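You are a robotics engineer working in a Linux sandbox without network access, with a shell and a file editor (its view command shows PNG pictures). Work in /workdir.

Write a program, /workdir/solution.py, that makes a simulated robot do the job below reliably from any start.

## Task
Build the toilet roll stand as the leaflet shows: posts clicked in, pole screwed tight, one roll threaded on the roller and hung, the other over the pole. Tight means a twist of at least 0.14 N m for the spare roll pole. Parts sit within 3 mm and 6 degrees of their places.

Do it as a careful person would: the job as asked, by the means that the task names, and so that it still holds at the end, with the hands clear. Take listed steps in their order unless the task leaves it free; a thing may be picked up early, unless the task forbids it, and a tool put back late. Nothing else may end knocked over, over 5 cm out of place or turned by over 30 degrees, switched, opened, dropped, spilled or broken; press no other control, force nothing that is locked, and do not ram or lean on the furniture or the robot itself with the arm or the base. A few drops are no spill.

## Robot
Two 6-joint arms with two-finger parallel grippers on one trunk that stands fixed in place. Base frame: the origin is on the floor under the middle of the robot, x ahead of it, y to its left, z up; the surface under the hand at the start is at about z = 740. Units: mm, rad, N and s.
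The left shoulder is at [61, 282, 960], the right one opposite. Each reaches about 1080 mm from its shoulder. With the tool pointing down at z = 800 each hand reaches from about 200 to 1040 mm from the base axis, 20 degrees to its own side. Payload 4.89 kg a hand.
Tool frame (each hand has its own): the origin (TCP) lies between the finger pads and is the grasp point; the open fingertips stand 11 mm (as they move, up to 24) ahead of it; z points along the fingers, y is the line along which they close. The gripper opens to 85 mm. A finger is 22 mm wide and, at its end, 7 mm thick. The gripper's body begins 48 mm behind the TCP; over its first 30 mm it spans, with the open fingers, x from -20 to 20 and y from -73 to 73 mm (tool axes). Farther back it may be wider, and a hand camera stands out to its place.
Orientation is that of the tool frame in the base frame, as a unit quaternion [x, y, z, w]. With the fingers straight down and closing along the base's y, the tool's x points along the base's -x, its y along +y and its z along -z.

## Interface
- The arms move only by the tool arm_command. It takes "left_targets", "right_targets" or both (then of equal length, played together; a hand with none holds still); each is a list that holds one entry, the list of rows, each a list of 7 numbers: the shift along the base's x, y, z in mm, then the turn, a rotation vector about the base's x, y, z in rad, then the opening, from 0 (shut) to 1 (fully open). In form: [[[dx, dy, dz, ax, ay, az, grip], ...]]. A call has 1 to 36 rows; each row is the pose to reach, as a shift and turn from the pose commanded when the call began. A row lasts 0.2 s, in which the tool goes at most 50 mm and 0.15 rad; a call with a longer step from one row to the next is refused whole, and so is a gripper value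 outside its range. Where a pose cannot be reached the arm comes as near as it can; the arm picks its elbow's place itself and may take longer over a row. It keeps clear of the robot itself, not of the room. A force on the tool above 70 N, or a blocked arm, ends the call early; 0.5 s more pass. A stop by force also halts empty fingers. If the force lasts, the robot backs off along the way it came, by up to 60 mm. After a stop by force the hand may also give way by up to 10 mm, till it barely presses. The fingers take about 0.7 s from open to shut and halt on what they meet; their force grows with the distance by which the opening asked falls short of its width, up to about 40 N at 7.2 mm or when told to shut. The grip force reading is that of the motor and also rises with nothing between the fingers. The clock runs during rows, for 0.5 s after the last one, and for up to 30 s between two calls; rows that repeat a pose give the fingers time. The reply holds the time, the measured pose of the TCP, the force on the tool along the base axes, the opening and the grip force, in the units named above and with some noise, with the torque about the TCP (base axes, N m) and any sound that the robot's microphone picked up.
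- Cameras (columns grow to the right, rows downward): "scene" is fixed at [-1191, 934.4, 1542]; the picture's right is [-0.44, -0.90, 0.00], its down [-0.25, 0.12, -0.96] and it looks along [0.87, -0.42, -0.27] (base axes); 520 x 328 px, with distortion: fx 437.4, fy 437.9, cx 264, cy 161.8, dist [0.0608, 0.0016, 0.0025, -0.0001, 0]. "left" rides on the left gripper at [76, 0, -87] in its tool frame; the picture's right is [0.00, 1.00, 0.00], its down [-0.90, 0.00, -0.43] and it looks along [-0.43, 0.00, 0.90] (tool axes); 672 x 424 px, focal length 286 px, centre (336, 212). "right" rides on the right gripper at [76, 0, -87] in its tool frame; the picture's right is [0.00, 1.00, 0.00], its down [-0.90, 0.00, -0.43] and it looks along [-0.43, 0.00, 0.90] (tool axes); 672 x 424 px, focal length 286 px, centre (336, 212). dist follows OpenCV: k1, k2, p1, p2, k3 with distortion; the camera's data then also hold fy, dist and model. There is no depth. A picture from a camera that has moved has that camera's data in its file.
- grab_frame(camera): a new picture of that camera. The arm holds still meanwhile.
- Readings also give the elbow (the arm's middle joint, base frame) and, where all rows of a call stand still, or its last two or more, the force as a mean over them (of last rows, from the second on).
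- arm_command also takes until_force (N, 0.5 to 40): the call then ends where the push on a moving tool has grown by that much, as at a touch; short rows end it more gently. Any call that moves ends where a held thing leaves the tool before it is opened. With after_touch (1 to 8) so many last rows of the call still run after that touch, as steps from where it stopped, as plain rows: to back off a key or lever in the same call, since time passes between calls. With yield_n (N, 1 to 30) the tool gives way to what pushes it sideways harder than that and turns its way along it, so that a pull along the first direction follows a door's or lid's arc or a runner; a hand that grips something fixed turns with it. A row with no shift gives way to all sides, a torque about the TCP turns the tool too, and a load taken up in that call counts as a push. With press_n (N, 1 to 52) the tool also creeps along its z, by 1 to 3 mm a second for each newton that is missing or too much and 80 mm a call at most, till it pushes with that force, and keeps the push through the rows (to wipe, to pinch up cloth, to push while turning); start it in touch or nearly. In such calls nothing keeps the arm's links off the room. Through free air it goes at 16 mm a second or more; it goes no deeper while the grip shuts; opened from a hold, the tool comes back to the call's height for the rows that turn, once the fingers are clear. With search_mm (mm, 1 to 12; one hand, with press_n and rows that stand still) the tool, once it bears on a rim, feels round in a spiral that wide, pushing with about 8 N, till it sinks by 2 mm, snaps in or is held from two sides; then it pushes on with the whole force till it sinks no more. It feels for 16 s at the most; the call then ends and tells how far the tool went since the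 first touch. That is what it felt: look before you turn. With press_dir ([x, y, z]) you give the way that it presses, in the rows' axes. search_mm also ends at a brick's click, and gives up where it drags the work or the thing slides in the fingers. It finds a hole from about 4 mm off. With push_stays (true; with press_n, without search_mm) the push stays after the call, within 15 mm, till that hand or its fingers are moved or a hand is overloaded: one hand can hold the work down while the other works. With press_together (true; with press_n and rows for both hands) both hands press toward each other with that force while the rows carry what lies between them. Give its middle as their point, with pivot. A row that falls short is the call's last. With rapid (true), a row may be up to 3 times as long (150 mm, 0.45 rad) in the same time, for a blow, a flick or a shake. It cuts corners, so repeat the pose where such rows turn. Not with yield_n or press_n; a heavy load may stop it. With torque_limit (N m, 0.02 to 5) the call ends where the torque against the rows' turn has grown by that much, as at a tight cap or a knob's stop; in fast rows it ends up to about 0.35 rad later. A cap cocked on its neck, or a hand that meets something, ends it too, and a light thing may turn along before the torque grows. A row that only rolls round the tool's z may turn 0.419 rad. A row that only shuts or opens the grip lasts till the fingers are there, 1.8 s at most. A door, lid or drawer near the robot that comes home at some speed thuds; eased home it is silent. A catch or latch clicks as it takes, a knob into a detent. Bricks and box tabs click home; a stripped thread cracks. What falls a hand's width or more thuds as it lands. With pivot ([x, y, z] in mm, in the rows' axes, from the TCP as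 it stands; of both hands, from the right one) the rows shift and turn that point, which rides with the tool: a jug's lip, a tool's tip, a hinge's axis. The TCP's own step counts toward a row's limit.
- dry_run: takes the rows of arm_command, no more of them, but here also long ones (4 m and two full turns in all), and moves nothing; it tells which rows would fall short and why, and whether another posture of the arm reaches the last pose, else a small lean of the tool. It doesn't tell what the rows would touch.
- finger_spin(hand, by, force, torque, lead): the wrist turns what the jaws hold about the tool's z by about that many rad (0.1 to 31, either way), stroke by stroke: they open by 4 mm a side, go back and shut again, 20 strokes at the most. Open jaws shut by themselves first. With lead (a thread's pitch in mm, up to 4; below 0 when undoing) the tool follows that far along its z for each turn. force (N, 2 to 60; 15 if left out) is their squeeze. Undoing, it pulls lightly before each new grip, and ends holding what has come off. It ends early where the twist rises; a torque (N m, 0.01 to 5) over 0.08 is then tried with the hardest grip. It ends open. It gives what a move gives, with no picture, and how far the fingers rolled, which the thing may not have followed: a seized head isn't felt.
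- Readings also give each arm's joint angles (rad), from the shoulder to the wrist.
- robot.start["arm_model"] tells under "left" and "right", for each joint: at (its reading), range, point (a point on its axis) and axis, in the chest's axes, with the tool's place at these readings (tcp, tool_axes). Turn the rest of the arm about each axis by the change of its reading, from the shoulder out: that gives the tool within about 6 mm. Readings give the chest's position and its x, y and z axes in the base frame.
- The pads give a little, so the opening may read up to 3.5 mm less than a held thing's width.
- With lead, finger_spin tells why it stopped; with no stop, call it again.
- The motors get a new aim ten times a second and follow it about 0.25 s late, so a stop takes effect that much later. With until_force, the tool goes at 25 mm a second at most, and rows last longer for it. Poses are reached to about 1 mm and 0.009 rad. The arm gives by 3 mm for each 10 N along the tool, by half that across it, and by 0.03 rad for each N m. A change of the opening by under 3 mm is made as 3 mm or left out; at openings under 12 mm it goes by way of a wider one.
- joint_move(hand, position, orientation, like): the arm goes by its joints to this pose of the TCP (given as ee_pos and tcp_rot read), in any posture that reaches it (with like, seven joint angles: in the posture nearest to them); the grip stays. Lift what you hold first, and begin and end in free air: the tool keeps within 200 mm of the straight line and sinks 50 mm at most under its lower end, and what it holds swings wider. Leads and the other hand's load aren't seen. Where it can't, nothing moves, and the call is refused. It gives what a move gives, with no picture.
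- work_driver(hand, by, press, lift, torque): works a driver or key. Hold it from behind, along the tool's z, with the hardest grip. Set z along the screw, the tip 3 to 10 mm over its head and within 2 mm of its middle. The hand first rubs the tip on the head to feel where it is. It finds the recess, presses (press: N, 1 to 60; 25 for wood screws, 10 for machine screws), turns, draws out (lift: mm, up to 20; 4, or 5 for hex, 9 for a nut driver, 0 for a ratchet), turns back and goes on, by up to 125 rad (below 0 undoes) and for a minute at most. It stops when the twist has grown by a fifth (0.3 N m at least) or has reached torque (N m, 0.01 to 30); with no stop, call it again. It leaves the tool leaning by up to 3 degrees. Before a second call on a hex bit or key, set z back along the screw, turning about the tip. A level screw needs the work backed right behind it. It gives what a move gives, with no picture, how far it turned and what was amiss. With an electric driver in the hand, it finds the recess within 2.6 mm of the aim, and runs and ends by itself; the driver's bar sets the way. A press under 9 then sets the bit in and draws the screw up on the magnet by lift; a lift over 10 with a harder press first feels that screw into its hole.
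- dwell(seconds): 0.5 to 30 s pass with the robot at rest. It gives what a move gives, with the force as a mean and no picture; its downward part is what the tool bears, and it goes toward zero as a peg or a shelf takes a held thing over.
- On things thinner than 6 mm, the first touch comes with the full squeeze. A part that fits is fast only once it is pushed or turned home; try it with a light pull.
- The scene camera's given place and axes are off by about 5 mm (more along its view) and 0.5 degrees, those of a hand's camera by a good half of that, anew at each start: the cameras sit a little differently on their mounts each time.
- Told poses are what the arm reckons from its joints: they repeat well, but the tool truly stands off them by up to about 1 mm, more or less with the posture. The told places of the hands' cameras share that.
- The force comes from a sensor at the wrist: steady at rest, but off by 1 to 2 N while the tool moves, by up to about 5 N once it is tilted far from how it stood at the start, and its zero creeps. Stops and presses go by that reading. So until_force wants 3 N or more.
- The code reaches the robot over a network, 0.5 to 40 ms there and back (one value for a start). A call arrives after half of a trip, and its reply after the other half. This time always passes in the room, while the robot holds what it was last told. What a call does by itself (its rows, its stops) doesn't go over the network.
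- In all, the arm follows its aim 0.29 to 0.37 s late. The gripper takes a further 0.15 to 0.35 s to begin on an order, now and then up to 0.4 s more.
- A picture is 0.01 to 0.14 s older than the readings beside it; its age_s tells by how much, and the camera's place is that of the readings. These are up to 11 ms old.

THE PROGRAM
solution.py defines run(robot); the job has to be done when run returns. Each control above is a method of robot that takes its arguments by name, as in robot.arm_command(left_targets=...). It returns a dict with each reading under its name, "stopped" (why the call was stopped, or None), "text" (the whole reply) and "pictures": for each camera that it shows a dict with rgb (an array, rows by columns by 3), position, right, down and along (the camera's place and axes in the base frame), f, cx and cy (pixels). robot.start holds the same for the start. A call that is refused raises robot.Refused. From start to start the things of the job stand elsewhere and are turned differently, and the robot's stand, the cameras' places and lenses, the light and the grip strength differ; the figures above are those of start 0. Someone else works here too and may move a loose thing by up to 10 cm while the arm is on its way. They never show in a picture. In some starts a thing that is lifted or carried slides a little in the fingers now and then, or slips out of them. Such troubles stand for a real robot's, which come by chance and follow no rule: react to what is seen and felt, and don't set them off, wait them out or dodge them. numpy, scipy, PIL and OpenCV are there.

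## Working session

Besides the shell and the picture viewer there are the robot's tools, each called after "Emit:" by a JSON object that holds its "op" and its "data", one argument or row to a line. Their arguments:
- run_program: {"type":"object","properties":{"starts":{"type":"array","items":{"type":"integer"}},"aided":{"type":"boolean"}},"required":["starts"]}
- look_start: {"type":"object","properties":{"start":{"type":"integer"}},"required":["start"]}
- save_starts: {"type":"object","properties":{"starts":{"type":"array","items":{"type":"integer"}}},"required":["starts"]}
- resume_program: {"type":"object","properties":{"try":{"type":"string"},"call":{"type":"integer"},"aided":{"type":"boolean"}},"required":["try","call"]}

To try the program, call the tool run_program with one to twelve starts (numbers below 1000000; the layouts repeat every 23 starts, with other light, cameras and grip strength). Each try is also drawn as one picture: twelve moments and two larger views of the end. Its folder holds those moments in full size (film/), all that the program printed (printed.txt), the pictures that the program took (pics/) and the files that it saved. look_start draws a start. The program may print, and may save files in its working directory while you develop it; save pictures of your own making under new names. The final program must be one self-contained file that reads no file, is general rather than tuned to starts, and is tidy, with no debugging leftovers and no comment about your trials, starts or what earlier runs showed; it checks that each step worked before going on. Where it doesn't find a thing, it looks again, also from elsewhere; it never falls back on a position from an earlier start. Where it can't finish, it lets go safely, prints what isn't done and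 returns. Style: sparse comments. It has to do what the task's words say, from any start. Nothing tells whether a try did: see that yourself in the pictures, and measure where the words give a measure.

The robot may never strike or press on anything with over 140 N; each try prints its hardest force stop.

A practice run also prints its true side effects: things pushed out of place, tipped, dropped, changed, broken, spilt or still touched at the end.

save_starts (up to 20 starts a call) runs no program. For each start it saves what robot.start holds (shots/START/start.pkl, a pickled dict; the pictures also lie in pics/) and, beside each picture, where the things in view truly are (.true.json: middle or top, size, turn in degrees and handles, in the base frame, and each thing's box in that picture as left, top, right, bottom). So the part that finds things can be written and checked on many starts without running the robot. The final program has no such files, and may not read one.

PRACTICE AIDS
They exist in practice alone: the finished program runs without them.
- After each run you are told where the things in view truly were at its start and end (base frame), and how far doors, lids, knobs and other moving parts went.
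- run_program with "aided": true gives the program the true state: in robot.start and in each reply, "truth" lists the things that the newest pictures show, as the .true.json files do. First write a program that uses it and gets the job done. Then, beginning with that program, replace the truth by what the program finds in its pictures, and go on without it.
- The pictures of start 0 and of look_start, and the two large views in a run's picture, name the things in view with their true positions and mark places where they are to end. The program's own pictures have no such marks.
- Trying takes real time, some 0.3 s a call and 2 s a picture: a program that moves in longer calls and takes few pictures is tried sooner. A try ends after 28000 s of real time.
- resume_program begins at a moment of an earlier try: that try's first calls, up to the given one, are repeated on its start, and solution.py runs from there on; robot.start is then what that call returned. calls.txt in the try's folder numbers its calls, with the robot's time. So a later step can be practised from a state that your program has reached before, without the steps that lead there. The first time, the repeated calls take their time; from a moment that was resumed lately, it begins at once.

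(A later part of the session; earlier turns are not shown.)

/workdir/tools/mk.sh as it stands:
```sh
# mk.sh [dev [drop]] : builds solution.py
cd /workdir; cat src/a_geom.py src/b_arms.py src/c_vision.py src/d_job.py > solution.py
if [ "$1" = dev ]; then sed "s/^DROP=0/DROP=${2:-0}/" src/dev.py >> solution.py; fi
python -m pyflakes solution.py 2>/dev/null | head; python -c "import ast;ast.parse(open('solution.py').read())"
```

```bash
cd /workdir && cat src/b_arms.py src/dev.py
```

```text
# ---------------------------------------------------------------- driving the arms

class Arms:
    def __init__(self, robot):
        self.robot, self.reading = robot, robot.start
        self.asked = {hand: 85.0 for hand in SIDE}
        self.heard = ''

    def tool(self, hand):
        return pose(self.reading[hand + '_ee_pos'], Rotation.from_quat(self.reading[hand + '_tcp_rot']).as_matrix())

    def width(self, hand):
        return float(np.clip(self.reading[hand + '_grip_width'], 0, 85))

    def force(self, hand):
        return np.array(self.reading[hand + '_contact_force'], float)

    def call(self, name, **arguments):
        try:
            self.reading = getattr(self.robot, name)(**arguments)
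        except self.robot.Refused as refusal:
            raise Setback(f'a move was refused ({refusal})')
        self.heard += ' '.join(row for row in self.reading['text'].split('\n') if row.startswith('heard'))
        return self.reading['stopped']

    def play(self, hand, poses, **options):
        """Goes through the poses; returns why it stopped early, if it did."""
        while len(poses):
            now = self.tool(hand)
            poses = np.concatenate([line(now, poses[0], 46, 0.135), poses[1:]])
            turns = rotvec(poses[:35, :3, :3] @ now[:3, :3].T)
            count = int(np.argmax(np.r_[np.linalg.norm(turns, axis=1) > 2.3, True]))
            rows = np.c_[poses[:count, :3, 3] - now[:3, 3], turns[:count], np.full(count, self.asked[hand] / 85)]
            poses = poses[count:]
            stopped = self.call('arm_command', **{hand + '_targets': [rows.tolist()]}, **options)
            if stopped:
                return stopped
        return None

    def move(self, hand, goal, step=30.0, winding=0.0, **options):
        return self.play(hand, line(self.tool(hand), goal, step, 0.11, winding), **options)

    def shift(self, hand, way, step=30.0, **options):
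        return self.move(hand, shifted(self.tool(hand), way), step, **options)

    def stay(self, hand, rows=1, **options):
        return self.play(hand, np.tile(self.tool(hand), (rows, 1, 1)), **options)

    def fingers(self, hand, opening):
        opening = min(opening, 85.0)
        if opening != self.asked[hand]:
            self.asked[hand] = opening
            self.stay(hand)
        return self.width(hand)


import pickle, traceback
np.set_printoptions(precision=1, suppress=True, linewidth=170)
KIND={'stand base':'base','post rosette':'rosette','cradle post':'post','spare roll pole':'pole','stand roller':'roller','fresh toilet roll':'roll'}
DROP=0
RESUME=None
class Dev(Job):
    last=[]; count=0; tag=''; truth=[]; part=None; fuse=None; drops=0
    def note(s,t):
        with open('log.txt','a') as f: print(f"{s.arms.reading['time_s']:6.1f}",t,file=f)
    def report(s,why):
        s.note(f'SETBACK {why}'); print(f"{s.arms.reading['time_s']:.0f}",str(why)[:50])
    def look(s,hand):
        s.arms.stay(hand); s.track()
        r=s.arms.robot.grab_frame(camera=hand); p=r['pictures'][hand]; s.truth=r.get('truth') or []; s.count+=1
        s.last=s.truth+[t for t in s.last if t['name'] in('post rosette','cradle post') and t['centre'][2]>765][:40]
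        part=s.part if s.part in s.things else None
        pickle.dump(dict(p,tag=s.tag,hand=hand,truth=s.truth,tool=s.arms.tool(hand),width=s.arms.width(hand),things=[(t.kind,t.T,t.fitted) for t in s.things],
            cams={h:(c.mount,c.wood) for h,c in s.cameras.items()},table=s.table,
            part=s.things.index(part) if part else None,held=[s.things.index(t) for t in s.hold.parts] if s.hold else []),open(f'{s.count:03d}_{s.tag}_{part.kind if part else ""}.pkl','wb'))
        return View(p,s.arms.tool(hand),s.cameras[hand],s.arms.width(hand))
    def err(s,part):
        c=[t for t in s.truth if KIND.get(t['name'])==part.kind]
        if not c: return ''
        t=min(c,key=lambda t:np.linalg.norm(part.middle-t['centre'])); d=part.middle-t['centre']
        return f" err {d} yaw {t['yaw']} tilt {t['tilt']}"+(' BIGERR' if np.linalg.norm(d)>4 else '')
    def survey(s):
        s.tag='survey'; super().survey(); s.note(' '.join(f'{t.kind}{t.at}{t.support:.2f}' for t in s.things))
    def inspect(s,part):
        s.tag,s.part='inspect',part; old=part.middle; super().inspect(part)
        s.note(f'inspect #{s.count} {part.kind} {part.middle} ax {part.axis[2]:.2f} lean {part.leaning} moved {np.linalg.norm(part.middle-old):.1f}'+s.err(part))
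    def sighted(s,thing,views,play,doubt=0.05):
        twin=Thing(thing.kind,thing.T); sup=fit(twin,views,[o for o in s.things if o is not thing],sliding(twin,play,0.1))
        r=super().sighted(thing,views,play,doubt)
        s.note(f'   refit #{s.count} {thing.kind} x{len(views)} {sup:.2f} by {twin.at-thing.at}'+s.err(twin)+('' if r is not None else ' NOTSEEN')); return r
    def screw_pole(s):
        try: super().screw_pole()
        finally: s.note(f"   pole foot {s.all('pole')[0].at[2]-BASE_TOP:.1f}")
    def track(s):
        st=s.arms.reading['stopped']
        if st and 'as much as was asked' not in st and 'twist' not in st: s.note('STOP '+st)
        if 'reach' in s.arms.reading['text'] or 'heard' in s.arms.reading['text']: s.note([l for l in s.arms.reading['text'].split('\n') if 'reach' in l or 'heard' in l])
        super().track()
    def pick(s,part,plan):
        t=grip_pose(part.T,plan.grip); p=plan.goal@plan.grip.G; s.tag,s.part='confirm',part
        s.note(f"PICK {part.kind} {part.at} {plan.hand} tilt {np.degrees(np.arccos(min(1,-t[2,2]))):.0f}/{np.degrees(np.arccos(min(1,-p[2,2]))):.0f} tw {plan.grip.twist/DEG:.0f} -> {plan.goal[:3,3]}")
        r=super().pick(part,plan); s.tag='held'
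        if r: s.note(f'   width {s.hold.width} for {plan.grip.width:.1f}')
        if r and DROP:
            if not s.drops: s.rng=np.random.default_rng(int(abs(s.base.at[1])*10)); s.drops=1
            s.fuse=s.rng.uniform(1,9) if s.rng.random()<DROP and not getattr(part,'dropped',0) else None
        return r
    def move(s,hand,goal,step=30.0,**options):
        if s.hold and s.fuse is not None and not options.get('until_force'):
            poses=line(s.arms.tool(hand),goal,step,0.11,options.get('winding',0)); n=int(s.fuse/0.25)
            if len(poses)>n:
                s.fuse=None; s.arms.play(hand,poses[:n+1]); s.track(); part=next(iter(s.hold.parts)); part.dropped=1
                s.note(f'DROP {part.kind} at {part.middle}'); s.arms.fingers(hand,s.hold.width+25); s.arms.stay(hand,3)
                s.hold=s.hold._replace(width=999); s.track()
            s.fuse-=len(poses)*0.25+0.5
            s.fuse=max(s.fuse,0)
        return super().move(hand,goal,step,**options)
    def lower(s,part,*a,**k):
        s.fuse=None; r=super().lower(part,*a,**k); s.note(f'   lowered {part.kind} {r:.1f}'); return r
    def wiggle(s,part):
        z=part.at[2]; super().wiggle(part); s.note(f'   wiggled {part.at[2]-z:.1f}')
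    def nudge(s,roll,miss):
        s.note(f'NUDGE {miss}'); super().nudge(roll,miss)
    def steps(s):
        if not RESUME:
            yield from super().steps(); return
        st=RESUME; s.table=st['table']
        for h in SIDE: s.cameras[h].mount,s.cameras[h].wood=map(np.array,st['cams'][h]); s.arms.asked[h]=s.arms.width(h)
        for k,T,f in st['things']:
            t=Thing(k,np.array(T)); t.fitted=f; s.things.append(t)
        for i in st['lost']: s.things[i].lost=True
        if st['lost']: yield 'recover',s.recover
        yield from list(super().steps())[st['step']:st['end']]
    def draw_out(s,a,b):
        s.note('DRAWOUT'); super().draw_out(a,b); s.note(f'   drawn {a.at}')
    def rake(s,part):
        s.note(f'RAKE {part.kind} {part.middle}'); super().rake(part)
    def verdict(s):
        tr=s.last
        b=[t for t in tr if t['name']=='stand base']
        if not b: return
        B=resting('base',b[0]['centre'][:2],b[0]['yaw']*DEG); B[:3,:3]=s.base.T[:3,:3]; out=''
        for n,k,xs in (('ros','rosette',SOCKETS),('post','post',SOCKETS),('pole','pole',[0]),('rlr','roller',[0]),('hung','hung',[0]),('spare','spare',[0])):
            for x in xs:
                want=Thing('roll' if k in('hung','spare') else k,seat(B,k,x)); c=[t for t in tr if KIND.get(t['name'])==want.kind]
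                t=min(c,key=lambda t:np.linalg.norm(want.middle-t['centre']),default=None)
                e=np.linalg.norm(want.middle-t['centre']) if t else 99
                out+=f' {n} {e:.1f}' if e<40 else f' {n} ?'
                if k=='post' and e<40: out+=f"/{(t['yaw']-s.base.yaw/DEG+90)%180-90:.0f}"
        s.note('END'+out); print(out)
    def persist(s,step):
        s.note(f'== {getattr(step,"func",step).__name__}'); return super().persist(step)

def run(robot):
    job=Dev(robot)
    try: job.build(); job.verdict()
    except Exception: print(traceback.format_exc()[-600:])
```

```bash
cd /workdir && bash tools/mk.sh dev && grep -n "^DROP\|^RESUME" solution.py && ls runs | tail -5
```

```text
1919:DROP=0
1920:RESUME=None
029_start84
029_start85
029_start86
029_start87
030_start81
```

Emit:
{"op": "run_program", "data": {
  "starts": [88,89,90,91,92,93,94,95],
  "aided": true
}}

```text
start 88: the program ran to its end; ended at 1012 s after 473 calls; force stops 0; side effects: none; picture: runs/031_start88/film.png
truly, at the start (base frame, mm): stand base middle [820.0, -167.0, 759.0], turned 170.0 degrees; post rosette middle [778.0, -3.0, 748.0], turned 7.0 degrees; post rosette middle [633.0, 211.0, 748.0], turned 41.0 degrees; stand roller middle [809.0, -564.0, 751.0], turned -34.0 degrees; fresh toilet roll middle [857.0, -352.0, 791.0], turned 101.0 degrees; fresh toilet roll middle [1015.0, -677.0, 791.0], turned 2.0 degrees; cradle post middle [780.0, 278.0, 751.0], turned -57.0 degrees; cradle post middle [1017.0, -19.0, 751.0], turned 14.0 degrees; spare roll pole middle [880.0, 60.0, 837.0], turned -90.0 degrees
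truly, at the end (base frame, mm): stand base middle [820.0, -167.0, 759.0], turned 170.0 degrees; post rosette middle [955.0, -190.0, 768.0], turned -32.0 degrees; post rosette middle [823.0, -167.0, 768.0], turned -43.0 degrees; stand roller middle [887.0, -178.0, 850.0], turned -10.0 degrees; fresh toilet roll middle [889.0, -178.0, 841.0], turned -98.0 degrees; fresh toilet roll middle [722.0, -149.0, 811.0], turned -97.0 degrees; cradle post middle [956.0, -190.0, 813.0], turned 170.0 degrees; cradle post middle [822.0, -167.0, 813.0], turned 170.0 degrees; spare roll pole middle [721.0, -149.0, 837.0], turned 157.0 degrees
The stand is built.
 ros 1.1 ros 1.1 post 0.4/-0 post 0.3/-0 pole 1.1 rlr 2.2 hung 0.9 spare 1.2

start 89: the program ran to its end; ended at 956 s after 455 calls; force stops 0; side effects: none; picture: runs/031_start89/film.png
truly, at the start (base frame, mm): stand base middle [851.0, -26.0, 759.0], turned -163.0 degrees; post rosette middle [811.0, 148.0, 748.0], turned -14.0 degrees; post rosette middle [835.0, 280.0, 748.0], turned 89.0 degrees; stand roller middle [904.0, -276.0, 751.0], turned -89.0 degrees; fresh toilet roll middle [812.0, -259.0, 791.0], turned -99.0 degrees; fresh toilet roll middle [844.0, -503.0, 791.0], turned 46.0 degrees; cradle post middle [703.0, 266.0, 751.0], turned -129.0 degrees; cradle post middle [1072.0, 283.0, 751.0], turned -95.0 degrees; spare roll pole middle [930.0, 210.0, 837.0], turned -90.0 degrees
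truly, at the end (base frame, mm): stand base middle [852.0, -26.0, 759.0], turned -163.0 degrees; post rosette middle [854.0, -26.0, 768.0], turned -102.0 degrees; post rosette middle [983.0, 15.0, 768.0], turned 47.0 degrees; stand roller middle [917.0, -5.0, 850.0], turned -163.0 degrees; fresh toilet roll middle [918.0, -3.0, 841.0], turned -73.0 degrees; fresh toilet roll middle [757.0, -56.0, 811.0], turned -117.0 degrees; cradle post middle [983.0, 15.0, 813.0], turned -163.0 degrees; cradle post middle [853.0, -25.0, 813.0], turned -163.0 degrees; spare roll pole middle [756.0, -55.0, 837.0], turned 155.0 degrees
275 the fingers missed the post
The stand is built.
 ros 0.8 ros 0.6 post 0.8/-0 post 1.0/-0 pole 0.8 rlr 1.9 hung 2.4 spare 0.6

start 90: the program ran to its end; ended at 1174 s after 544 calls; force stops 0; side effects: none; picture: runs/031_start90/film.png
truly, at the start (base frame, mm): stand base middle [860.0, -142.0, 759.0], turned 71.0 degrees; post rosette middle [643.0, -81.0, 748.0], turned 102.0 degrees; post rosette middle [638.0, 75.0, 748.0], turned -126.0 degrees; stand roller middle [629.0, -318.0, 752.0], turned -134.0 degrees; fresh toilet roll middle [868.0, -402.0, 791.0], turned -88.0 degrees; fresh toilet roll middle [803.0, -662.0, 791.0], turned 165.0 degrees; cradle post middle [982.0, 93.0, 751.0], turned -13.0 degrees; cradle post middle [769.0, 192.0, 751.0], turned 103.0 degrees; spare roll pole middle [880.0, 110.0, 837.0], turned -90.0 degrees
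truly, at the end (base frame, mm): stand base middle [814.0, -127.0, 759.0], turned 70.0 degrees; post rosette middle [813.0, -129.0, 768.0], turned 172.0 degrees; post rosette middle [767.0, -257.0, 768.0], turned -56.0 degrees; stand roller middle [790.0, -194.0, 850.0], turned 71.0 degrees; fresh toilet roll middle [847.0, -32.0, 811.0], turned -14.0 degrees; fresh toilet roll middle [792.0, -193.0, 841.0], turned 161.0 degrees; cradle post middle [767.0, -257.0, 813.0], turned 71.0 degrees; cradle post middle [813.0, -128.0, 813.0], turned 70.0 degrees; spare roll pole middle [847.0, -32.0, 837.0], turned -11.0 degrees
440 the post slipped out of the fingers
The stand is built.
 ros 1.1 ros 0.4 post 1.1/0 post 0.9/-1 pole 0.7 rlr 1.2 hung 1.3 spare 0.7

start 91: the program ran to its end; ended at 1084 s after 509 calls; force stops 0; side effects: none; picture: runs/031_start91/film.png
truly, at the start (base frame, mm): stand base middle [764.0, 46.0, 759.0], turned -92.0 degrees; post rosette middle [608.0, 301.0, 748.0], turned -111.0 degrees; post rosette middle [733.0, 402.0, 748.0], turned 175.0 degrees; stand roller middle [656.0, -280.0, 759.0], turned -90.0 degrees; fresh toilet roll middle [930.0, -419.0, 791.0], turned 0.0 degrees; fresh toilet roll middle [925.0, -218.0, 791.0], turned 76.0 degrees; cradle post middle [725.0, 275.0, 751.0], turned -9.0 degrees; cradle post middle [913.0, 112.0, 751.0], turned 47.0 degrees; spare roll pole middle [880.0, 260.0, 837.0], turned -90.0 degrees
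truly, at the end (base frame, mm): stand base middle [764.0, 45.0, 759.0], turned -92.0 degrees; post rosette middle [769.0, 183.0, 768.0], turned 157.0 degrees; post rosette middle [765.0, 47.0, 768.0], turned 83.0 degrees; stand roller middle [766.0, 114.0, 850.0], turned -92.0 degrees; fresh toilet roll middle [762.0, -55.0, 811.0], turned 7.0 degrees; fresh toilet roll middle [766.0, 115.0, 841.0], turned -2.0 degrees; cradle post middle [769.0, 183.0, 813.0], turned -93.0 degrees; cradle post middle [764.0, 47.0, 813.0], turned -93.0 degrees; spare roll pole middle [761.0, -55.0, 837.0], turned 177.0 degrees
317 the post slipped out of the fingers
770 the roller slipped out of the fingers
The stand is built.
 ros 0.4 ros 0.9 post 0.4/-1 post 0.1/-1 pole 0.4 rlr 1.0 hung 0.4 spare 1.4

start 92: the program ran to its end; ended at 1030 s after 499 calls; force stops 0; side effects: none; picture: runs/031_start92/film.png
truly, at the start (base frame, mm): stand base middle [823.0, 8.0, 759.0], turned -177.0 degrees; post rosette middle [647.0, 145.0, 748.0], turned 154.0 degrees; post rosette middle [774.0, 226.0, 748.0], turned -152.0 degrees; stand roller middle [709.0, -207.0, 751.0], turned -62.0 degrees; fresh toilet roll middle [898.0, -418.0, 791.0], turned 166.0 degrees; fresh toilet roll middle [904.0, -606.0, 791.0], turned -78.0 degrees; cradle post middle [965.0, 223.0, 751.0], turned -100.0 degrees; cradle post middle [978.0, 366.0, 751.0], turned -133.0 degrees; spare roll pole middle [880.0, 160.0, 837.0], turned -90.0 degrees
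truly, at the end (base frame, mm): stand base middle [823.0, 8.0, 759.0], turned -177.0 degrees; post rosette middle [825.0, 7.0, 768.0], turned -173.0 degrees; post rosette middle [961.0, 14.0, 768.0], turned 166.0 degrees; stand roller middle [892.0, 10.0, 850.0], turned -177.0 degrees; fresh toilet roll middle [894.0, 9.0, 841.0], turned 93.0 degrees; fresh toilet roll middle [724.0, 3.0, 811.0], turned 105.0 degrees; cradle post middle [825.0, 8.0, 813.0], turned -177.0 degrees; cradle post middle [961.0, 14.0, 813.0], turned -179.0 degrees; spare roll pole middle [723.0, 3.0, 837.0], turned 109.0 degrees
127 the fingers missed the rosette
The stand is built.
 ros 0.2 ros 1.1 post 0.2/-1 post 0.1/1 pole 0.8 rlr 1.3 hung 2.2 spare 1.2

start 93: the program ran to its end; ended at 1065 s after 495 calls; force stops 0; side effects: none; picture: runs/031_start93/film.png
truly, at the start (base frame, mm): stand base middle [787.0, -6.0, 759.0], turned -88.0 degrees; post rosette middle [999.0, 240.0, 748.0], turned -139.0 degrees; post rosette middle [940.0, 76.0, 748.0], turned -96.0 degrees; stand roller middle [658.0, -130.0, 751.0], turned 83.0 degrees; fresh toilet roll middle [793.0, -278.0, 791.0], turned 114.0 degrees; fresh toilet roll middle [949.0, -448.0, 791.0], turned 158.0 degrees; cradle post middle [752.0, 240.0, 751.0], turned 27.0 degrees; cradle post middle [625.0, 193.0, 751.0], turned -134.0 degrees; spare roll pole middle [880.0, 260.0, 837.0], turned -90.0 degrees
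truly, at the end (base frame, mm): stand base middle [787.0, -6.0, 759.0], turned -88.0 degrees; post rosette middle [781.0, 132.0, 768.0], turned -151.0 degrees; post rosette middle [788.0, -4.0, 768.0], turned 177.0 degrees; stand roller middle [785.0, 64.0, 850.0], turned -88.0 degrees; fresh toilet roll middle [785.0, 65.0, 841.0], turned 2.0 degrees; fresh toilet roll middle [791.0, -106.0, 811.0], turned 149.0 degrees; cradle post middle [782.0, 132.0, 813.0], turned 93.0 degrees; cradle post middle [787.0, -4.0, 813.0], turned 95.0 degrees; spare roll pole middle [791.0, -106.0, 837.0], turned -175.0 degrees
796 the roll slipped out of the fingers
856 the roll slipped out of the fingers
898 the roll slipped out of the fingers
The stand is built.
 ros 0.5 ros 1.1 post 0.5/1 post 0.1/3 pole 0.1 rlr 0.8 hung 1.3 spare 0.1

start 94: the program ran to its end; ended at 2325 s after 1197 calls; force stops 0; side effects: none; picture: runs/031_start94/film.png
truly, at the start (base frame, mm): stand base middle [790.0, -150.0, 759.0], turned -90.0 degrees; post rosette middle [940.0, -23.0, 748.0], turned -102.0 degrees; post rosette middle [1019.0, 45.0, 748.0], turned 82.0 degrees; stand roller middle [779.0, -579.0, 751.0], turned -132.0 degrees; fresh toilet roll middle [628.0, -132.0, 791.0], turned -39.0 degrees; fresh toilet roll middle [901.0, -420.0, 791.0], turned 113.0 degrees; cradle post middle [643.0, 126.0, 751.0], turned 133.0 degrees; cradle post middle [771.0, 157.0, 751.0], turned -10.0 degrees; spare roll pole middle [880.0, 110.0, 837.0], turned -90.0 degrees
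truly, at the end (base frame, mm): stand base middle [790.0, -150.0, 759.0], turned -90.0 degrees; post rosette middle [790.0, -150.0, 768.0], turned 168.0 degrees; post rosette middle [790.0, -13.0, 768.0], turned 80.0 degrees; stand roller middle [790.0, -82.0, 850.0], turned -90.0 degrees; fresh toilet roll middle [791.0, -81.0, 841.0], turned 0.0 degrees; fresh toilet roll middle [790.0, -251.0, 811.0], turned 31.0 degrees; cradle post middle [790.0, -148.0, 813.0], turned 87.0 degrees; cradle post middle [790.0, -12.0, 813.0], turned 90.0 degrees; spare roll pole middle [790.0, -250.0, 837.0], turned -178.0 degrees
361 the post slipped out of the fingers
578 a post is nowhere to be seen
787 a post is nowhere to be seen
1015 a post is nowhere to be seen
1218 a post is nowhere to be seen
1412 a post is nowhere to be seen
1647 the post does not enter its socket
1696 the post slipped out of the fingers
The stand is built.
 ros 1.0 ros 2.0 post 0.1/0 post 0.0/-3 pole 0.1 rlr 2.0 hung 1.4 spare 1.0

start 95: the program ran to its end; ended at 947 s after 449 calls; force stops 0; side effects: none; picture: runs/031_start95/film.png
truly, at the start (base frame, mm): stand base middle [806.0, 27.0, 759.0], turned 141.0 degrees; post rosette middle [831.0, 464.0, 748.0], turned -129.0 degrees; post rosette middle [980.0, 256.0, 748.0], turned 57.0 degrees; stand roller middle [707.0, -281.0, 756.0], turned -30.0 degrees; fresh toilet roll middle [865.0, -252.0, 791.0], turned -12.0 degrees; fresh toilet roll middle [957.0, -444.0, 791.0], turned 128.0 degrees; cradle post middle [791.0, 282.0, 751.0], turned -80.0 degrees; cradle post middle [626.0, 315.0, 751.0], turned 160.0 degrees; spare roll pole middle [880.0, 260.0, 837.0], turned -90.0 degrees
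truly, at the end (base frame, mm): stand base middle [806.0, 28.0, 759.0], turned 140.0 degrees; post rosette middle [912.0, -61.0, 768.0], turned 175.0 degrees; post rosette middle [807.0, 26.0, 768.0], turned 18.0 degrees; stand roller middle [861.0, -18.0, 850.0], turned -40.0 degrees; fresh toilet roll middle [860.0, -17.0, 841.0], turned -130.0 degrees; fresh toilet roll middle [731.0, 90.0, 811.0], turned -88.0 degrees; cradle post middle [913.0, -60.0, 813.0], turned 138.0 degrees; cradle post middle [808.0, 26.0, 813.0], turned 139.0 degrees; spare roll pole middle [729.0, 91.0, 837.0], turned 129.0 degrees
The stand is built.
 ros 0.9 ros 0.9 post 0.8/-2 post 0.9/-1 pole 0.8 rlr 1.7 hung 0.3 spare 2.7
```

```bash
cd /workdir && grep -v "refit" runs/031_start94/log.txt | cut -c1-190 | sed -n 1,70p
```

```text
   0.0 == survey
  80.2 roll[ 901.4 -421.5  791. ]0.66 roll[ 628.4 -133.   791. ]0.52 leaflet[1076.2 -253.9  745. ]0.58 base[ 790.  -151.3  760. ]0.66 pole[880.1 108.8 760. ]0.63 rack[881.8 168.9 740. ]0.46 
  80.2 == bring_base_near
  80.2 == fit_rosette
 122.5 inspect #16 rosette [940.  -24.3 748. ] ax 1.00 lean False moved 1.3 err [ 0.  -1.3  0. ] yaw -102.0 tilt 0
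 122.5 PICK rosette [940.  -24.3 740. ] right tilt 25/25 tw 0 -> [ 790.  -149.3  760. ]
 144.5    width 54.1 for 54.0
 155.9    lowered rosette -0.2
 159.8 == fit_rosette
 176.4 inspect #21 rosette [1020.2   44.8  748. ] ax 1.00 lean False moved 1.3 err [ 1.2 -0.2  0. ] yaw 82.0 tilt 0
 176.4 PICK rosette [1020.2   44.8  740. ] left tilt 50/50 tw 0 -> [790.7 -13.5 760. ]
 198.5    width 53.1 for 54.0
 212.6    lowered rosette -0.7
 216.4 == fit_post
 224.7 inspect #26 post [642.3 124.9 751.3] ax -0.10 lean False moved 0.5 err [-0.7 -1.1  0.3] yaw 133.0 tilt 96
 224.7 PICK post [642.3 124.9 751.3] left tilt 51/45 tw 0 -> [ 790.4 -149.5  813. ]
 243.7    width 16.0 for 16.0
 261.3    lowered post 2.1
 285.3 == fit_post
 302.3 inspect #31 post [772.8 156.2 751.3] ax -0.10 lean False moved 1.7 err [ 1.8 -0.8  0.3] yaw -10.0 tilt 96
 302.3 PICK post [772.8 156.2 751.3] left tilt 0/0 tw 0 -> [732.  162.  751.3]
 320.7    width 16.0 for 16.0
 328.9    lowered post -0.0
 339.9 inspect #34 post [731.3 161.4 751.3] ax -0.10 lean False moved 0.9 err [ 0.3 -0.6  0.3] yaw 60.0 tilt 96
 339.9 PICK post [731.3 161.4 751.3] left tilt 51/45 tw 0 -> [790.4 -13.4 813. ]
 355.7    width 16.0 for 16.0
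 361.1 STOP stopped in row 17 (left hand): the held thing left the tool; the commanded pose is now the measured one
 361.1 SETBACK the post slipped out of the fingers
 578.1 SETBACK a post is nowhere to be seen
 787.3 SETBACK a post is nowhere to be seen
1015.3 SETBACK a post is nowhere to be seen
1218.4 SETBACK a post is nowhere to be seen
1412.3 SETBACK a post is nowhere to be seen
1492.6 inspect #229 post [820.1 119.5 759.2] ax -0.10 lean False moved 65.2 err [-1.9 -0.5 -3.8] yaw -81.0 tilt 77 BIGERR
1509.4 inspect #231 post [820.3 119.4 759.2] ax -0.10 lean False moved 0.2 err [-1.7 -0.6 -3.8] yaw -81.0 tilt 77 BIGERR
1509.4 PICK post [820.3 119.4 759.2] left tilt 25/25 tw 0 -> [732.  162.  751.3]
1532.2    width 16.0 for 16.0
1541.0    lowered post 8.5
1554.1 inspect #234 post [726.9 157.3 751.3] ax -0.10 lean False moved 6.9 err [-0.1 -1.7 -1.7] yaw 149.0 tilt 93
1554.1 PICK post [726.9 157.3 751.3] left tilt 51/45 tw 0 -> [790.4 -13.4 813. ]
1572.5    width 16.0 for 16.0
1582.5    lowered post 16.7
1588.0    wiggled 0.0
1591.8    lowered post 17.1
1597.3    wiggled 0.0
1601.6    lowered post 16.8
1607.1    wiggled -0.1
1611.1    lowered post 16.6
1616.6    wiggled 0.1
1620.8    lowered post 16.9
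1626.3    wiggled -0.0
1630.4    lowered post 17.3
1635.9    wiggled -0.0
1640.4    lowered post 17.1
1645.9    wiggled 0.0
1646.8 SETBACK the post does not enter its socket
1658.5    lowered post 0.9
1674.7 inspect #238 post [725.6 157.8 751.3] ax -0.10 lean False moved 1.5 err [-0.4 -1.2 -1.7] yaw 148.0 tilt 93
1674.7 PICK post [725.6 157.8 751.3] left tilt 0/0 tw 0 -> [732.  162.  751.3]
1691.4    width 15.7 for 16.0
1696.2 STOP stopped in row 20 (left hand): the held thing left the tool; the commanded pose is now the measured one
1696.2 SETBACK the post slipped out of the fingers
1706.0 inspect #241 post [741.5 177.  751.3] ax -0.10 lean False moved 19.2 err [ 0.5 -1.  -0.7] yaw 11.0 tilt 96
1712.6 inspect #243 post [741.5 176.8 751.3] ax -0.10 lean False moved 0.2 err [ 0.5 -1.2 -0.7] yaw 11.0 tilt 96
1712.6 PICK post [741.5 176.8 751.3] left tilt 0/0 tw 0 -> [732.  162.  751.3]
1725.7    width 16.0 for 16.0
1733.0    lowered post 0.5
1743.7 inspect #246 post [732.7 161.5 751.3] ax -0.10 lean False moved 0.9 err [-0.3 -0.5 -0.7] yaw 61.0 tilt 96
1743.7 PICK post [732.7 161.5 751.3] left tilt 51/45 tw 0 -> [790.2 -13.6 813. ]
1758.8    width 16.0 for 16.0
```

```bash
cd /workdir && tail -22 runs/031_start95/log.txt | cut -c1-190; echo; grep -n "fit_hung" -A200 runs/031_start89/log.txt | tail -32 | cut -c1-170; grep -c BIGERR runs/031_*/log.txt
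```

```text
 750.8    refit #65 roll x1 0.62 by [ 0.1 -0.1  0. ] err [-0.  -0.3  0. ] yaw 128.0 tilt 0
 750.8    refit #65 roll x3 0.71 by [ 0.1 -0.   0. ] err [-0.1 -0.2  0. ] yaw 128.0 tilt 0
 759.0    width 33.9 for 35.6
 770.8    refit #66 base x1 0.56 by [0.4 0.2 0. ] err [0.3 0.3 1. ] yaw 140.0 tilt 0
 794.1    refit #68 roll x2 0.72 by [-1.7  0.7  0. ] err [ 0.2 -0.4  0. ] yaw -88.0 tilt 0
 809.1    refit #71 base x3 0.58 by [ 0.8 -0.4  0. ] err [ 0.9 -0.2  1. ] yaw 140.0 tilt 0
 809.1    refit #71 roll x3 0.66 by [-0.3  0.6  0. ] err [ 0.6 -0.4  0. ] yaw -88.0 tilt 0
 809.1 NUDGE [ 2.3 -1.1  0. ]
 842.1    refit #74 base x3 0.63 by [ 0.8 -1.3  0. ] err [ 1.7 -1.5  1. ] yaw 140.0 tilt 0
 842.1    refit #74 roll x3 0.61 by [-0.9  1.5  0. ] err [-0.3 -0.3  0. ] yaw -88.0 tilt 0
 842.1 NUDGE [ 0.9 -1.5  0. ]
 879.7    refit #77 base x3 0.63 by [ 0.1 -0.1  0. ] err [ 1.8 -1.6  1. ] yaw 140.0 tilt 0
 879.7    refit #77 roll x3 0.61 by [ 1.  -1.3  0. ] err [ 0.7 -0.2  0. ] yaw -88.0 tilt 0
 879.7 NUDGE [-1.   1.3  0. ]
 918.7    refit #80 base x3 0.55 by [-0.6  1.   0. ] err [ 1.2 -0.6  1. ] yaw 140.0 tilt 0
 918.7    refit #80 roll x3 0.62 by [ 0.5 -1.   0. ] err [-0.5  0.1  0. ] yaw -88.0 tilt 0
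 918.7 == centre
 940.8    refit #83 base x3 0.53 by [-1.3  0.6  0. ] err [-0.1  0.   1. ] yaw 140.0 tilt 0
 940.8    refit #83 roll x3 0.48 by [-0. -0.  0.] err [ 0.5 -0.5  0. ] yaw -130.0 tilt 90
 940.8 == <lambda>
 942.4 == <lambda>
 946.9 END ros 0.9 ros 0.9 post 0.8/-2 post 0.9/-1 pole 0.8 rlr 1.7 hung 0.3 spare 2.7

73- 670.5 PICK roller [ 902.9 -275.7  751.5] right tilt 12/12 tw 0 -> [918.4  -4.6 870. ]
74- 677.6    refit #57 roller x1 0.30 by [2. 2. 0.] err [0.9 2.3 0.5] yaw -89.0 tilt 0
75- 677.6    refit #57 roller x3 0.43 by [0.1 0.1 0. ] err [-1.   0.4  0.5] yaw -89.0 tilt 0
76- 685.0    width 22.7 for 23.0
77- 701.1    refit #58 roll x1 0.68 by [1.5 1.3 0. ] err [0.9 2.4 0.5] yaw -29.0 tilt 90
78- 706.7    refit #59 base x1 0.69 by [0.2 0.1 0. ] err [-0.4  1.   1. ] yaw -163.0 tilt 0
79- 714.7    lowered roller 0.4
80- 737.0    refit #61 roll x2 0.48 by [0.4 2.  0. ] err [-0.6  0.8  0. ] yaw -73.0 tilt 90
81- 760.2    refit #64 base x3 0.65 by [-0.5 -1.1  0. ] err [-0.9 -0.2  1. ] yaw -163.0 tilt 0
82- 760.2    refit #64 roll x3 0.46 by [0.6 0.6 0. ] err [-0.5  0.5  0. ] yaw -73.0 tilt 90
83- 760.2 NUDGE [-9.2 -2.9  0. ]
84- 810.2    refit #67 base x3 0.67 by [-0.4  0.6  0. ] err [-1.3  0.4  1. ] yaw -163.0 tilt 0
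85- 810.2    refit #67 roll x3 0.50 by [ 1.2 -0.3  0. ] err [ 0.  -0.1  0. ] yaw -73.0 tilt 90
86- 810.2 == fit_spare
87- 824.9 inspect #69 roll [ 842.9 -502.4  791. ] ax 1.00 lean False moved 0.5 err [-1.1  0.6  0. ] yaw 46.0 tilt 0
88- 824.9 PICK roll [ 842.9 -502.4  791. ] right tilt 0/0 tw 0 -> [755.2 -55.2 880. ]
89- 833.4    refit #70 roll x1 0.71 by [-0.  -0.3  0. ] err [-1.1  0.4  0. ] yaw 46.0 tilt 0
90- 833.4    refit #70 roll x3 0.76 by [-0.  -0.1  0. ] err [-1.1  0.6  0. ] yaw 46.0 tilt 0
91- 840.8    width 34.4 for 34.1
92- 852.3    refit #71 base x1 0.72 by [-0.2 -0.1  0. ] err [-1.6  0.3  1. ] yaw -163.0 tilt 0
93- 869.3    refit #73 roll x2 0.75 by [1.2 4.2 0. ] err [-0.6  0.   0. ] yaw -118.0 tilt 0
94- 883.5    refit #76 base x3 0.70 by [0.7 0.3 0. ] err [-0.8  0.6  1. ] yaw -163.0 tilt 0
95- 883.5    refit #76 roll x3 0.73 by [-0.3 -0.4  0. ] err [-0.4  0.1  0. ] yaw -118.0 tilt 0
96- 883.5 NUDGE [-1. -4.  0.]
97- 922.2    refit #79 base x3 0.70 by [0.4 0.2 0. ] err [-0.3  0.8  1. ] yaw -163.0 tilt 0
98- 922.2    refit #79 roll x3 0.71 by [-0.2 -0.9  0. ] err [-1.1  0.4  0. ] yaw -117.0 tilt 0
99- 922.2 == centre
100- 948.6    refit #82 base x3 0.65 by [-0.7 -0.1  0. ] err [-1.   0.7  1. ] yaw -163.0 tilt 0
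101- 948.6    refit #82 roll x3 0.51 by [-0.2 -0.   0. ] err [0.1 0.2 0. ] yaw -73.0 tilt 90
102- 948.6 == <lambda>
103- 955.0 == <lambda>
104- 955.8 END ros 0.8 ros 0.6 post 0.8/-0 post 1.0/-0 pole 0.8 rlr 1.9 hung 2.4 spare 0.6
runs/031_start88/log.txt:0
runs/031_start89/log.txt:0
runs/031_start90/log.txt:0
runs/031_start91/log.txt:1
runs/031_start92/log.txt:1
runs/031_start93/log.txt:0
runs/031_start94/log.txt:4
runs/031_start95/log.txt:0
```

```bash
cd /workdir && cat src/c_vision.py
```

```text
# ---------------------------------------------------------------- pictures

class Camera:
    """What is learnt of a hand camera: how it truly sits against its told place, and how the wood looks in it."""

    def __init__(self):
        self.mount, self.wood, self.pads = pose(), None, None

    def learn(self, views):
        """Takes the wood's tint from views of the table, and the mount from where they show the open fingers."""
        tool, mean = views[0].tool, np.mean([view.picture['rgb'] for view in views], axis=0)
        own, pads = View(dict(views[0].picture, rgb=mean), tool, self), Thing('pads', tool)
        for reach in (8, 2):
            fit(pads, [own], [], reach * np.eye(6)[:3])
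        self.mount = np.linalg.inv(own.told) @ tool @ np.linalg.inv(pads.T) @ own.camera
        self.pads = Thing('pads', tool), own
        spots = grid((680, 1100), (-560, 420), TABLE, 12).reshape(-1, 3)
        tints = np.vstack([sample(view.tints, view.project(spots))[view.shows(spots)] for view in views])
        warmth = tints[:, 0] + tints[:, 1]
        self.wood = np.median(tints[warmth > 0.8 * np.percentile(warmth, 80)], axis=0)


class View:
    """A picture of a hand camera; `free` marks the pixels that the gripper, at this width, leaves free."""

    def __init__(self, picture, tool, source, width=None):
        self.picture, self.tool, self.source = picture, tool, source
        self.told = pose(picture['position'], np.c_[picture['right'], picture['down'], picture['along']])
        self.f, self.centre = picture['f'], np.array([picture['cx'], picture['cy']])
        self.colour = cv2.GaussianBlur(np.float32(picture['rgb']), (0, 0), 0.7)
        self.free = np.ones(self.colour.shape[:2], np.float32)
        self.free[[0, -1]] = self.free[:, [0, -1]] = 0
        if width is not None:
            self.mask_gripper(width / 2, fingertip(width))
        self.free = cv2.erode(self.free, np.ones((5, 5)))

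    def mask_gripper(self, pad, tip):
        finger = [(12, pad - 1, tip + 1), (12, pad + 9, tip + 1), (12, pad + 16, tip - 9), (12, pad + 16, tip - 40),
                  (12, pad - 1, tip - 40)]
        links = [(15, pad - 1, tip - 38), (18, pad + 18, tip - 40), (18, pad + 30, tip - 48), (18, 58 + pad / 4, -60),
                 (20, 64, -80), (20, 8 + pad / 4, -62)]
        palm = [(22, 0, -52), (22, 40, -52), (22, 40, -80), (22, 0, -80)]
        for piece, side in itertools.product((finger, links, palm), (1, -1)):
            corners = to_world(self.tool, np.vstack([np.array(piece) * [x, side, 1] for x in (1, -1)]))
            cv2.fillConvexPoly(self.free, cv2.convexHull(np.int32(self.project(corners))), 0)

    def grain(self):
        """The direction of the picture's edges, as the cosine and sine of the doubled angle times their strength."""
        dx, dy = (contrast(cv2.Sobel(self.colour, -1, *order, scale=1 / 8), self.colour) for order in ((1, 0), (0, 1)))
        xx, xy, yy = (cv2.GaussianBlur((a * b).sum(-1), (0, 0), 0.8) for a, b in ((dx, dx), (dx, dy), (dy, dy)))
        return np.dstack([xx - yy, 2 * xy]) * (self.free / (xx + yy + FAINT ** 2))[..., None]

    def tints(self):
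        r, g, b = cv2.split(np.log(self.colour + 6))
        return np.dstack([r - g, g - b, g])

    def evidence(self, material):
        """How much each pixel looks like the material, from about 0 to 1."""
        red, green, light = self.source.wood
        warmth = (self.tints[..., 0] * red + self.tints[..., 1] * green) / (red ** 2 + green ** 2)
        yellow = (self.tints[..., 1] * red - self.tints[..., 0] * green) / np.hypot(red, green)
        grey, brighter = np.clip((0.9 - warmth) / 0.35, 0, 1), self.tints[..., 2] - light
        return np.float32({'brass': lambda: np.clip(yellow / 0.08, -0.6, 1.3),
                           'pine': lambda: np.clip(yellow / 0.1, -0.3, 0.5) + np.clip(brighter, -0.2, 0.4) - grey,
                           'paper': lambda: grey * np.clip(brighter / 0.4, 0, 1),
                           'stone': lambda: grey * np.clip((0.7 - brighter) / 0.4, 0, 1),
                           'grey': lambda: grey}[material]())

    @property
    def camera(self):
        return self.told @ self.source.mount

    def project(self, points):
        local = to_local(self.camera, points)
        return self.centre + self.f * local[..., :2] / np.maximum(local[..., 2:], 1.0)

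    def shows(self, points):
        return sample(self.free, self.project(points)) > 0.99


FAINT = 0.07


def contrast(change, colour):
    """A change of colour against its brightness; a change of tint counts more than one of shade."""
    level = colour + 12
    shade = (change * level).sum(-1, keepdims=True) / (level ** 2).sum(-1, keepdims=True)
    return np.concatenate([shade, 3 * (change - shade * level) / level.mean(-1, keepdims=True)], axis=-1)


def sample(image, pixels):
    flat = np.float32(pixels).reshape(len(pixels), -1, 2)
    return cv2.remap(image, flat, None, cv2.INTER_LINEAR).reshape(pixels.shape[:-1] + image.shape[2:])


def hidden(points, eye, things):
    """Which points the things hide from the eye."""
    rays, blocked = unit(eye - points), np.zeros(len(points), bool)
    for thing in things:
        ahead = ((thing.at - points) * rays).sum(1)
        aside = np.linalg.norm(thing.at - points - ahead[:, None] * rays, axis=1)
        live = np.flatnonzero((aside < thing.size) & (ahead > -thing.size) & ~blocked)
        travelled = np.maximum(ahead[live] - thing.size, 0.7)
        while len(live):
            distance = thing.distance(points[live] + travelled[:, None] * rays[live])
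            blocked[live[distance < -0.15]] = True
            travelled += np.maximum(distance, np.minimum(0.5 + travelled / 3, 5))
            going = (distance >= -0.15) & (travelled < ahead[live] + thing.size)
            live, travelled = live[going], travelled[going]
    return blocked


class Outline:
    """The edges of a thing that a view should show, and the edges that the picture has across them."""

    def __init__(self, thing, view, others, step=4.0):
        eye = view.camera[:3, 3]
        step *= np.linalg.norm(eye - thing.at) / view.f * (1 + thing.size / 150)
        edges = [edge for solid in thing.solids for edge in solid.edges(to_local(thing.T, eye), step)]
        edges = np.vstack(edges)
        points = to_world(thing.T, edges[:, :3])
        along = view.project(points + 0.1 * edges[:, 3:] @ thing.T[:3, :3].T) - view.project(points)
        keep = view.shows(points) & (np.linalg.norm(along, axis=1) > 0.03 * view.f / np.linalg.norm(eye - thing.at))
        self.count = len(points)
        keep[keep] = ~hidden(points[keep], eye, [thing, *others])
        self.thing, self.view, self.local = thing, view, edges[keep, :3]
        self.points, self.along = points[keep], unit(along[keep])
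        self.across, self.pixels = self.along @ [[0, 1], [-1, 0]], view.project(self.points)

    def shift(self, points):
        """How far the edges move across themselves in the picture if their points go there."""
        return ((self.view.project(points) - self.pixels) * self.across).sum(-1)

    def peaks(self, reach):
        """Offsets across each edge, and the strength of the picture's edge at each offset (0 off its crest)."""
        steps = np.arange(-reach - 1, reach + 1.1, 0.5)
        pixels = self.pixels[:, None] + steps[:, None] * self.across[:, None]
        colours = np.mean([sample(self.view.colour, pixels + d * self.along[:, None]) for d in (-1.5, 0, 1.5)], axis=0)
        level = (colours[:, 2:] + colours[:, :-2]) / 2
        slope = np.linalg.norm(contrast(colours[:, 2:] - colours[:, :-2], level), axis=-1)
        steep = slope * (level.mean(-1) + 12)
        before, middle, after = steep[:, :-2], steep[:, 1:-1], steep[:, 2:]
        crest = (middle > before) & (middle >= after) & (sample(self.view.free, pixels[:, 2:-2]) > 0.99)
        offsets = steps[2:-2] + crest * 0.25 * (after - before) / np.maximum(2 * middle - before - after, 1e-6)
        return offsets, crest * (slope ** 2 / (slope ** 2 + FAINT ** 2))[:, 1:-1]

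    def agreement(self, twists, about, blur):
        """For each small move of the thing, how well its edges then lie along those of the picture."""
        basis = self.view.project(swept(self.points, 0.01 * np.eye(6), about)) - self.pixels
        pixels = self.pixels + (twists @ basis.reshape(6, -1) / 0.01).reshape(len(twists), -1, 2)
        grain = sample(cv2.GaussianBlur(self.view.grain, (0, 0), blur), pixels)
        x, y = self.across.T
        return grain.reshape(len(twists), -1) @ np.c_[x * x - y * y, 2 * x * y].ravel()


def moved(T, twist, about):
    return shifted(turned(T, twist[3:], about), twist[:3])


def swept(points, twists, about):
    return points + twists[:, None, :3] + np.cross(twists[:, None, 3:], points - about)


def nearest_edges(outline, width):
    """For each edge point: the likely offset of the picture's edge, and how much to trust it."""
    offsets, strength = outline.peaks(np.ceil(2.5 * width))
    weights = strength * np.exp(-0.5 * (offsets / width) ** 2)
    best = weights.argmax(1)[:, None]
    return np.take_along_axis(offsets, best, 1)[:, 0], weights.max(1)


def outlines_of(thing, views, others):
    return [outline for outline in (Outline(thing, view, others) for view in views) if len(outline.points) > 8]


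def fit(thing, views, others, freedoms, about=None):
    """Moves the thing, by up to each of the twists in `freedoms`, onto its edges; returns the share that is found."""
    about = thing.middle if about is None else about
    chance, start = np.random.default_rng(0), thing.T
    amounts = np.zeros(len(freedoms))
    for spread, blur in ((1, 2.0), (0.35, 1.2), (0.15, 0.7)):
        outlines = outlines_of(thing, views, others)
        if not outlines:
            return 0.0
        trials = chance.uniform(-spread, spread, (min(10 ** len(freedoms), 3000), len(freedoms)))
        scores = sum(outline.agreement(trials @ freedoms, about, blur) for outline in outlines)
        amounts += trials[np.argmax(scores * (1 - 0.03 * ((trials + amounts) ** 2).sum(1)))]
        thing.T = moved(start, amounts @ freedoms, about)
    for width in (1.6, 1.2, 1.0, 1.0):
        outlines = outlines_of(thing, views, others)
        if not outlines:
            return 0.0
        rates = np.hstack([o.shift(swept(o.points, 0.01 * freedoms, about)) / 0.01 for o in outlines])
        offsets, trust = np.hstack([nearest_edges(outline, width) for outline in outlines])
        amounts += np.linalg.solve((rates * trust) @ rates.T + 30 * np.eye(len(freedoms)),
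                                   (rates * trust) @ offsets - 30 * amounts)
        thing.T = moved(start, amounts @ freedoms, about)
    return trust.sum() / (len(trust) + 10)


def calibrate(things, views):
    """Refines the cameras' mounts, held to the fingers, together with the places of things that rest on the table."""
    cameras = list(dict.fromkeys(view.source for view in views))
    slides = np.eye(6)[[0, 1, 5]] * [[5], [5], [0.05]]
    misfits = np.array([3, 3, 3, 0.005, 0.005, 0.005])
    size = 6 * len(cameras) + 3 * len(things)
    for width in (3, 2, 1.5, 1.2, 1, 1, 1):
        mounts = [np.r_[camera.mount[:3, 3], rotvec(camera.mount[:3, :3])] / misfits for camera in cameras]
        normal, pull = np.eye(size), -np.r_[np.ravel(mounts), np.zeros(3 * len(things))]
        for thing, view in [*itertools.product(things, views), *(camera.pads for camera in cameras)]:
            outline = Outline(thing, view, [other for other in things if other is not thing])
            if len(outline.points):
                rates, points = np.zeros((size, len(outline.points))), outline.points
                seen = swept(to_local(view.camera, points), -0.01 * np.diag(misfits), 0)
                rates[6 * cameras.index(view.source):][:6] = outline.shift(to_world(view.camera, seen)) / 0.01
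                if thing in things:
                    row = 6 * len(cameras) + 3 * things.index(thing)
                    rates[row:row + 3] = outline.shift(swept(points, 0.01 * slides, thing.at)) / 0.01
                offsets, trust = nearest_edges(outline, width)
                trust /= ((3 if thing in things else 0.7) * width) ** 2
                normal += (rates * trust) @ rates.T
                pull += (rates * trust) @ offsets
        change = np.linalg.solve(normal, pull)
        for camera, amounts in zip(cameras, change[:6 * len(cameras)].reshape(-1, 6)):
            camera.mount = camera.mount @ moved(pose(), amounts * misfits, 0)
        for thing, amounts in zip(things, change[6 * len(cameras):].reshape(-1, 3)):
            thing.T = moved(thing.T, amounts @ slides, thing.at)


# ---------------------------------------------------------------- finding things

PARTS = {'rosette': 2, 'post': 2, 'pole': 1, 'roller': 1, 'roll': 2}
SURE = {'base': 0.4, 'rosette': 0.38, 'post': 0.38, 'pole': 0.36, 'roller': 0.28, 'roll': 0.35, 'rest': 0.33}
MATERIAL = {'base': 'stone', 'roll': 'paper', 'leaflet': 'grey', 'roller': 'grey', 'rack': 'pine', 'rest': 'pine',
            'pole': 'brass', 'post': 'brass', 'rosette': 'brass'}


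def chart(views, masks, material, cells):
    """The evidence for a material at points in the room, as a mean over the views, and how well they show them."""
    total, count = np.zeros((2,) + cells.shape[:-1], np.float32)
    for view, mask in zip(views, masks):
        pixels = view.project(cells)
        weight = sample(mask, pixels) * (300 / np.linalg.norm(cells - view.camera[:3, 3], axis=-1)) ** 4
        total += weight * sample(view.evidence(material), pixels)
        count += weight
    seen = np.minimum(count / 0.05, 1)
    return np.dstack([seen * total / (count + 1e-6), seen])


def uncovered(view, things):
    mask = view.free.copy()
    for thing in things:
        points = thing.surface
        points = points[to_local(view.camera, points)[:, 2] > 30]
        if len(points) > 3:
            cv2.fillConvexPoly(mask, cv2.convexHull(np.int32(view.project(points))), 0)
    return mask


def find_table(views):
    """The x and y spans of the wooden top."""
    cells = grid((350, 1500), (-1050, 850), TABLE, 5)
    wood = np.max([sample((view.evidence('grey') < 0.3) * view.free, view.project(cells)) for view in views], axis=0)
    labels, _ = ndimage.label(ndimage.binary_opening(wood > 0.5, iterations=3))
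    top = labels == np.argmax(np.bincount(labels[labels > 0]))
    xs, ys = cells[top.sum(1) > 40, 0, 0], cells[0, top.sum(0) > 30, 1]
    return (xs[0], xs[-1]), (ys[0], ys[-1])


def stands_out(evidence, thing, yaw, step):
    """For each cell: by how much the evidence within the thing's plan, put there, exceeds that around it."""
    offsets = grid(*[step * np.ceil(thing.size / step + 8) * np.array([-1, 1])] * 2, 0, step)
    plan = np.zeros(offsets.shape[:2], np.uint8)
    for solid in thing.solids:
        corners = (to_world(thing.T, solid.skin(6.0)) - offsets[0, 0])[:, 1::-1] / step
        cv2.fillConvexPoly(plan, cv2.convexHull(np.int32(np.round(corners))), 1)
    away = ndimage.distance_transform_edt(1 - plan) * step
    around, left = (away > 3) & (away < 14), offsets @ heading(yaw + np.pi / 2) > 0
    zones = [plan, around & left, around & ~left]
    if thing.kind == 'roll' and not thing.lying:
        radius = np.linalg.norm(offsets, axis=-1)
        zones = [(radius > CORE + 4) & (plan > 0), radius < CORE - 3]
    sums = [cv2.filter2D(evidence, -1, np.float32(zone / zone.sum()), borderType=cv2.BORDER_CONSTANT) for zone in zones]
    inside, *beside = [zone[..., 0] / (zone[..., 1] + 0.02) for zone in sums]
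    if thing.kind == 'leaflet':
        beside = [np.mean(beside, axis=0)]
    return (inside - np.max(beside, axis=0)) * np.clip(np.min([zone[..., 1] for zone in sums], axis=0) / 0.7, 0, 1)


def candidates(kind, toppled, level, views, masks, area, count):
    """The likeliest poses of a kind within the area, each with its strength."""
    def posed(xy, yaw):
        return Thing(kind, resting(kind, xy, yaw, toppled, level))

    model = posed((0, 0), 0)
    step, low, high = 4.0 if model.size > 170 else 2.0, *np.percentile(model.surface[:, 2], (0, 100))
    heights = [{'rack': high, 'leaflet': low}.get(kind, low + 0.55 * (high - low))]
    if not model.lying:
        heights = {'roll': [high], 'pole': np.linspace(low + 40, high - 14, 6)}.get(kind, heights)
    yaws = DEG * {'base': np.arange(0, 180, 4), 'rack': np.arange(0, 180, 10), 'rest': np.arange(0, 180, 15),
                  'leaflet': np.arange(-24, 25, 3)}.get(kind, np.arange(0, 180 if model.lying else 1, 10))
    cells = grid(*area, 0, step)
    evidence = np.mean([chart(views, masks, MATERIAL[kind], cells + z * Z) for z in heights], axis=0)
    scores = np.array([stands_out(evidence, posed((0, 0), yaw), yaw, step) for yaw in yaws])
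    best, found = scores.max(0), []
    while len(found) < count and best.max() > 0.15:
        i, k = np.unravel_index(best.argmax(), best.shape)
        flips = (0, np.pi) if kind in ('base', 'post') or (kind == 'pole' and toppled) else (0,)
        found.append([(best[i, k], posed(cells[i, k, :2], yaws[scores[:, i, k].argmax()] + flip)) for flip in flips])
        best[np.linalg.norm(cells - cells[i, k], axis=-1) < 25] = 0
    return [pair for pairs in found for pair in pairs]


def sliding(thing, distance, angle):
    """The freedoms of a thing that stays on its support."""
    freedoms = np.eye(6)[[0, 1, 5]] * [[distance], [distance], [min(angle, 1.5 * distance / thing.size)]]
    return freedoms[:2] if thing.kind in ('rosette', 'pole', 'roll') and not thing.lying else freedoms


def best_views(thing, views, count):
    def worth(view):
        return view.shows(thing.surface).mean() ** 2 / np.linalg.norm(view.camera[:3, 3] - thing.middle)

    return [view for view in sorted(views, key=worth, reverse=True)[:count] if worth(view) > 0]


def variants(rough, known):
    """The ways in which a thing, seen roughly at this pose, may lie: on what is known, flat, or on something unknown."""
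    if rough.kind in PARTS:
        yield propped(rough, known)
    yield rough
    if rough.kind == 'roller':
        raised = Thing('roller', shifted(rough.T, 6 * Z))
        raised.leaning = True
        yield raised


def detect(kind, views, known, area, attitudes, count=3, guess=None):
    """Things of a kind, not among the known ones, that the views may show in the area; the clearest first."""
    beneath = ('rack', 'rest') + ('base',) * (kind != 'roller') if kind in PARTS else ()
    masks = [uncovered(view, [thing for thing in known if thing.kind not in beneath]) for view in views]
    guesses = [(0.4, guess)] if guess else []
    for toppled, level in itertools.product(attitudes, (TABLE, BASE_TOP) if kind in PARTS else (TABLE,)):
        guesses += candidates(kind, toppled, level, views, masks, area, count)
    tried, found = [], []
    for strength, rough in sorted(guesses, key=lambda pair: -pair[0]):
        for thing in list(variants(rough, known)):
            if not any(close(thing.T, T, 4, 0.05 if thing.leaning else 0.15) for T in tried):
                tried.append(thing.T)
                freedoms = np.eye(6) * [5, 5, 4, 0.12, 0.12, 0.12] if thing.leaning else sliding(thing, 9.0, 0.16)
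                for _ in range(3):
                    before = thing.at
                    thing.support = fit(thing, best_views(thing, views, 3), known, freedoms) - 0.04 * thing.leaning
                    if kind != 'base' or np.linalg.norm(thing.at - before) < 2:
                        break
                overlap = np.clip(-2 - distance_to(thing.surface, known).min(), 0, 4)
                found.append((thing.support + 0.3 * min(strength, 0.8) - 0.03 * overlap, thing))
    return [thing for _, thing in sorted(found, key=lambda pair: -pair[0])]


def apart(thing, others):
    """Whether the thing has a place of its own, and is not one of the others seen anew."""
    return (distance_to(thing.surface, others).min() > -9
            and all(np.linalg.norm(thing.middle - other.middle) > 25 for other in others if other.kind == thing.kind))
```

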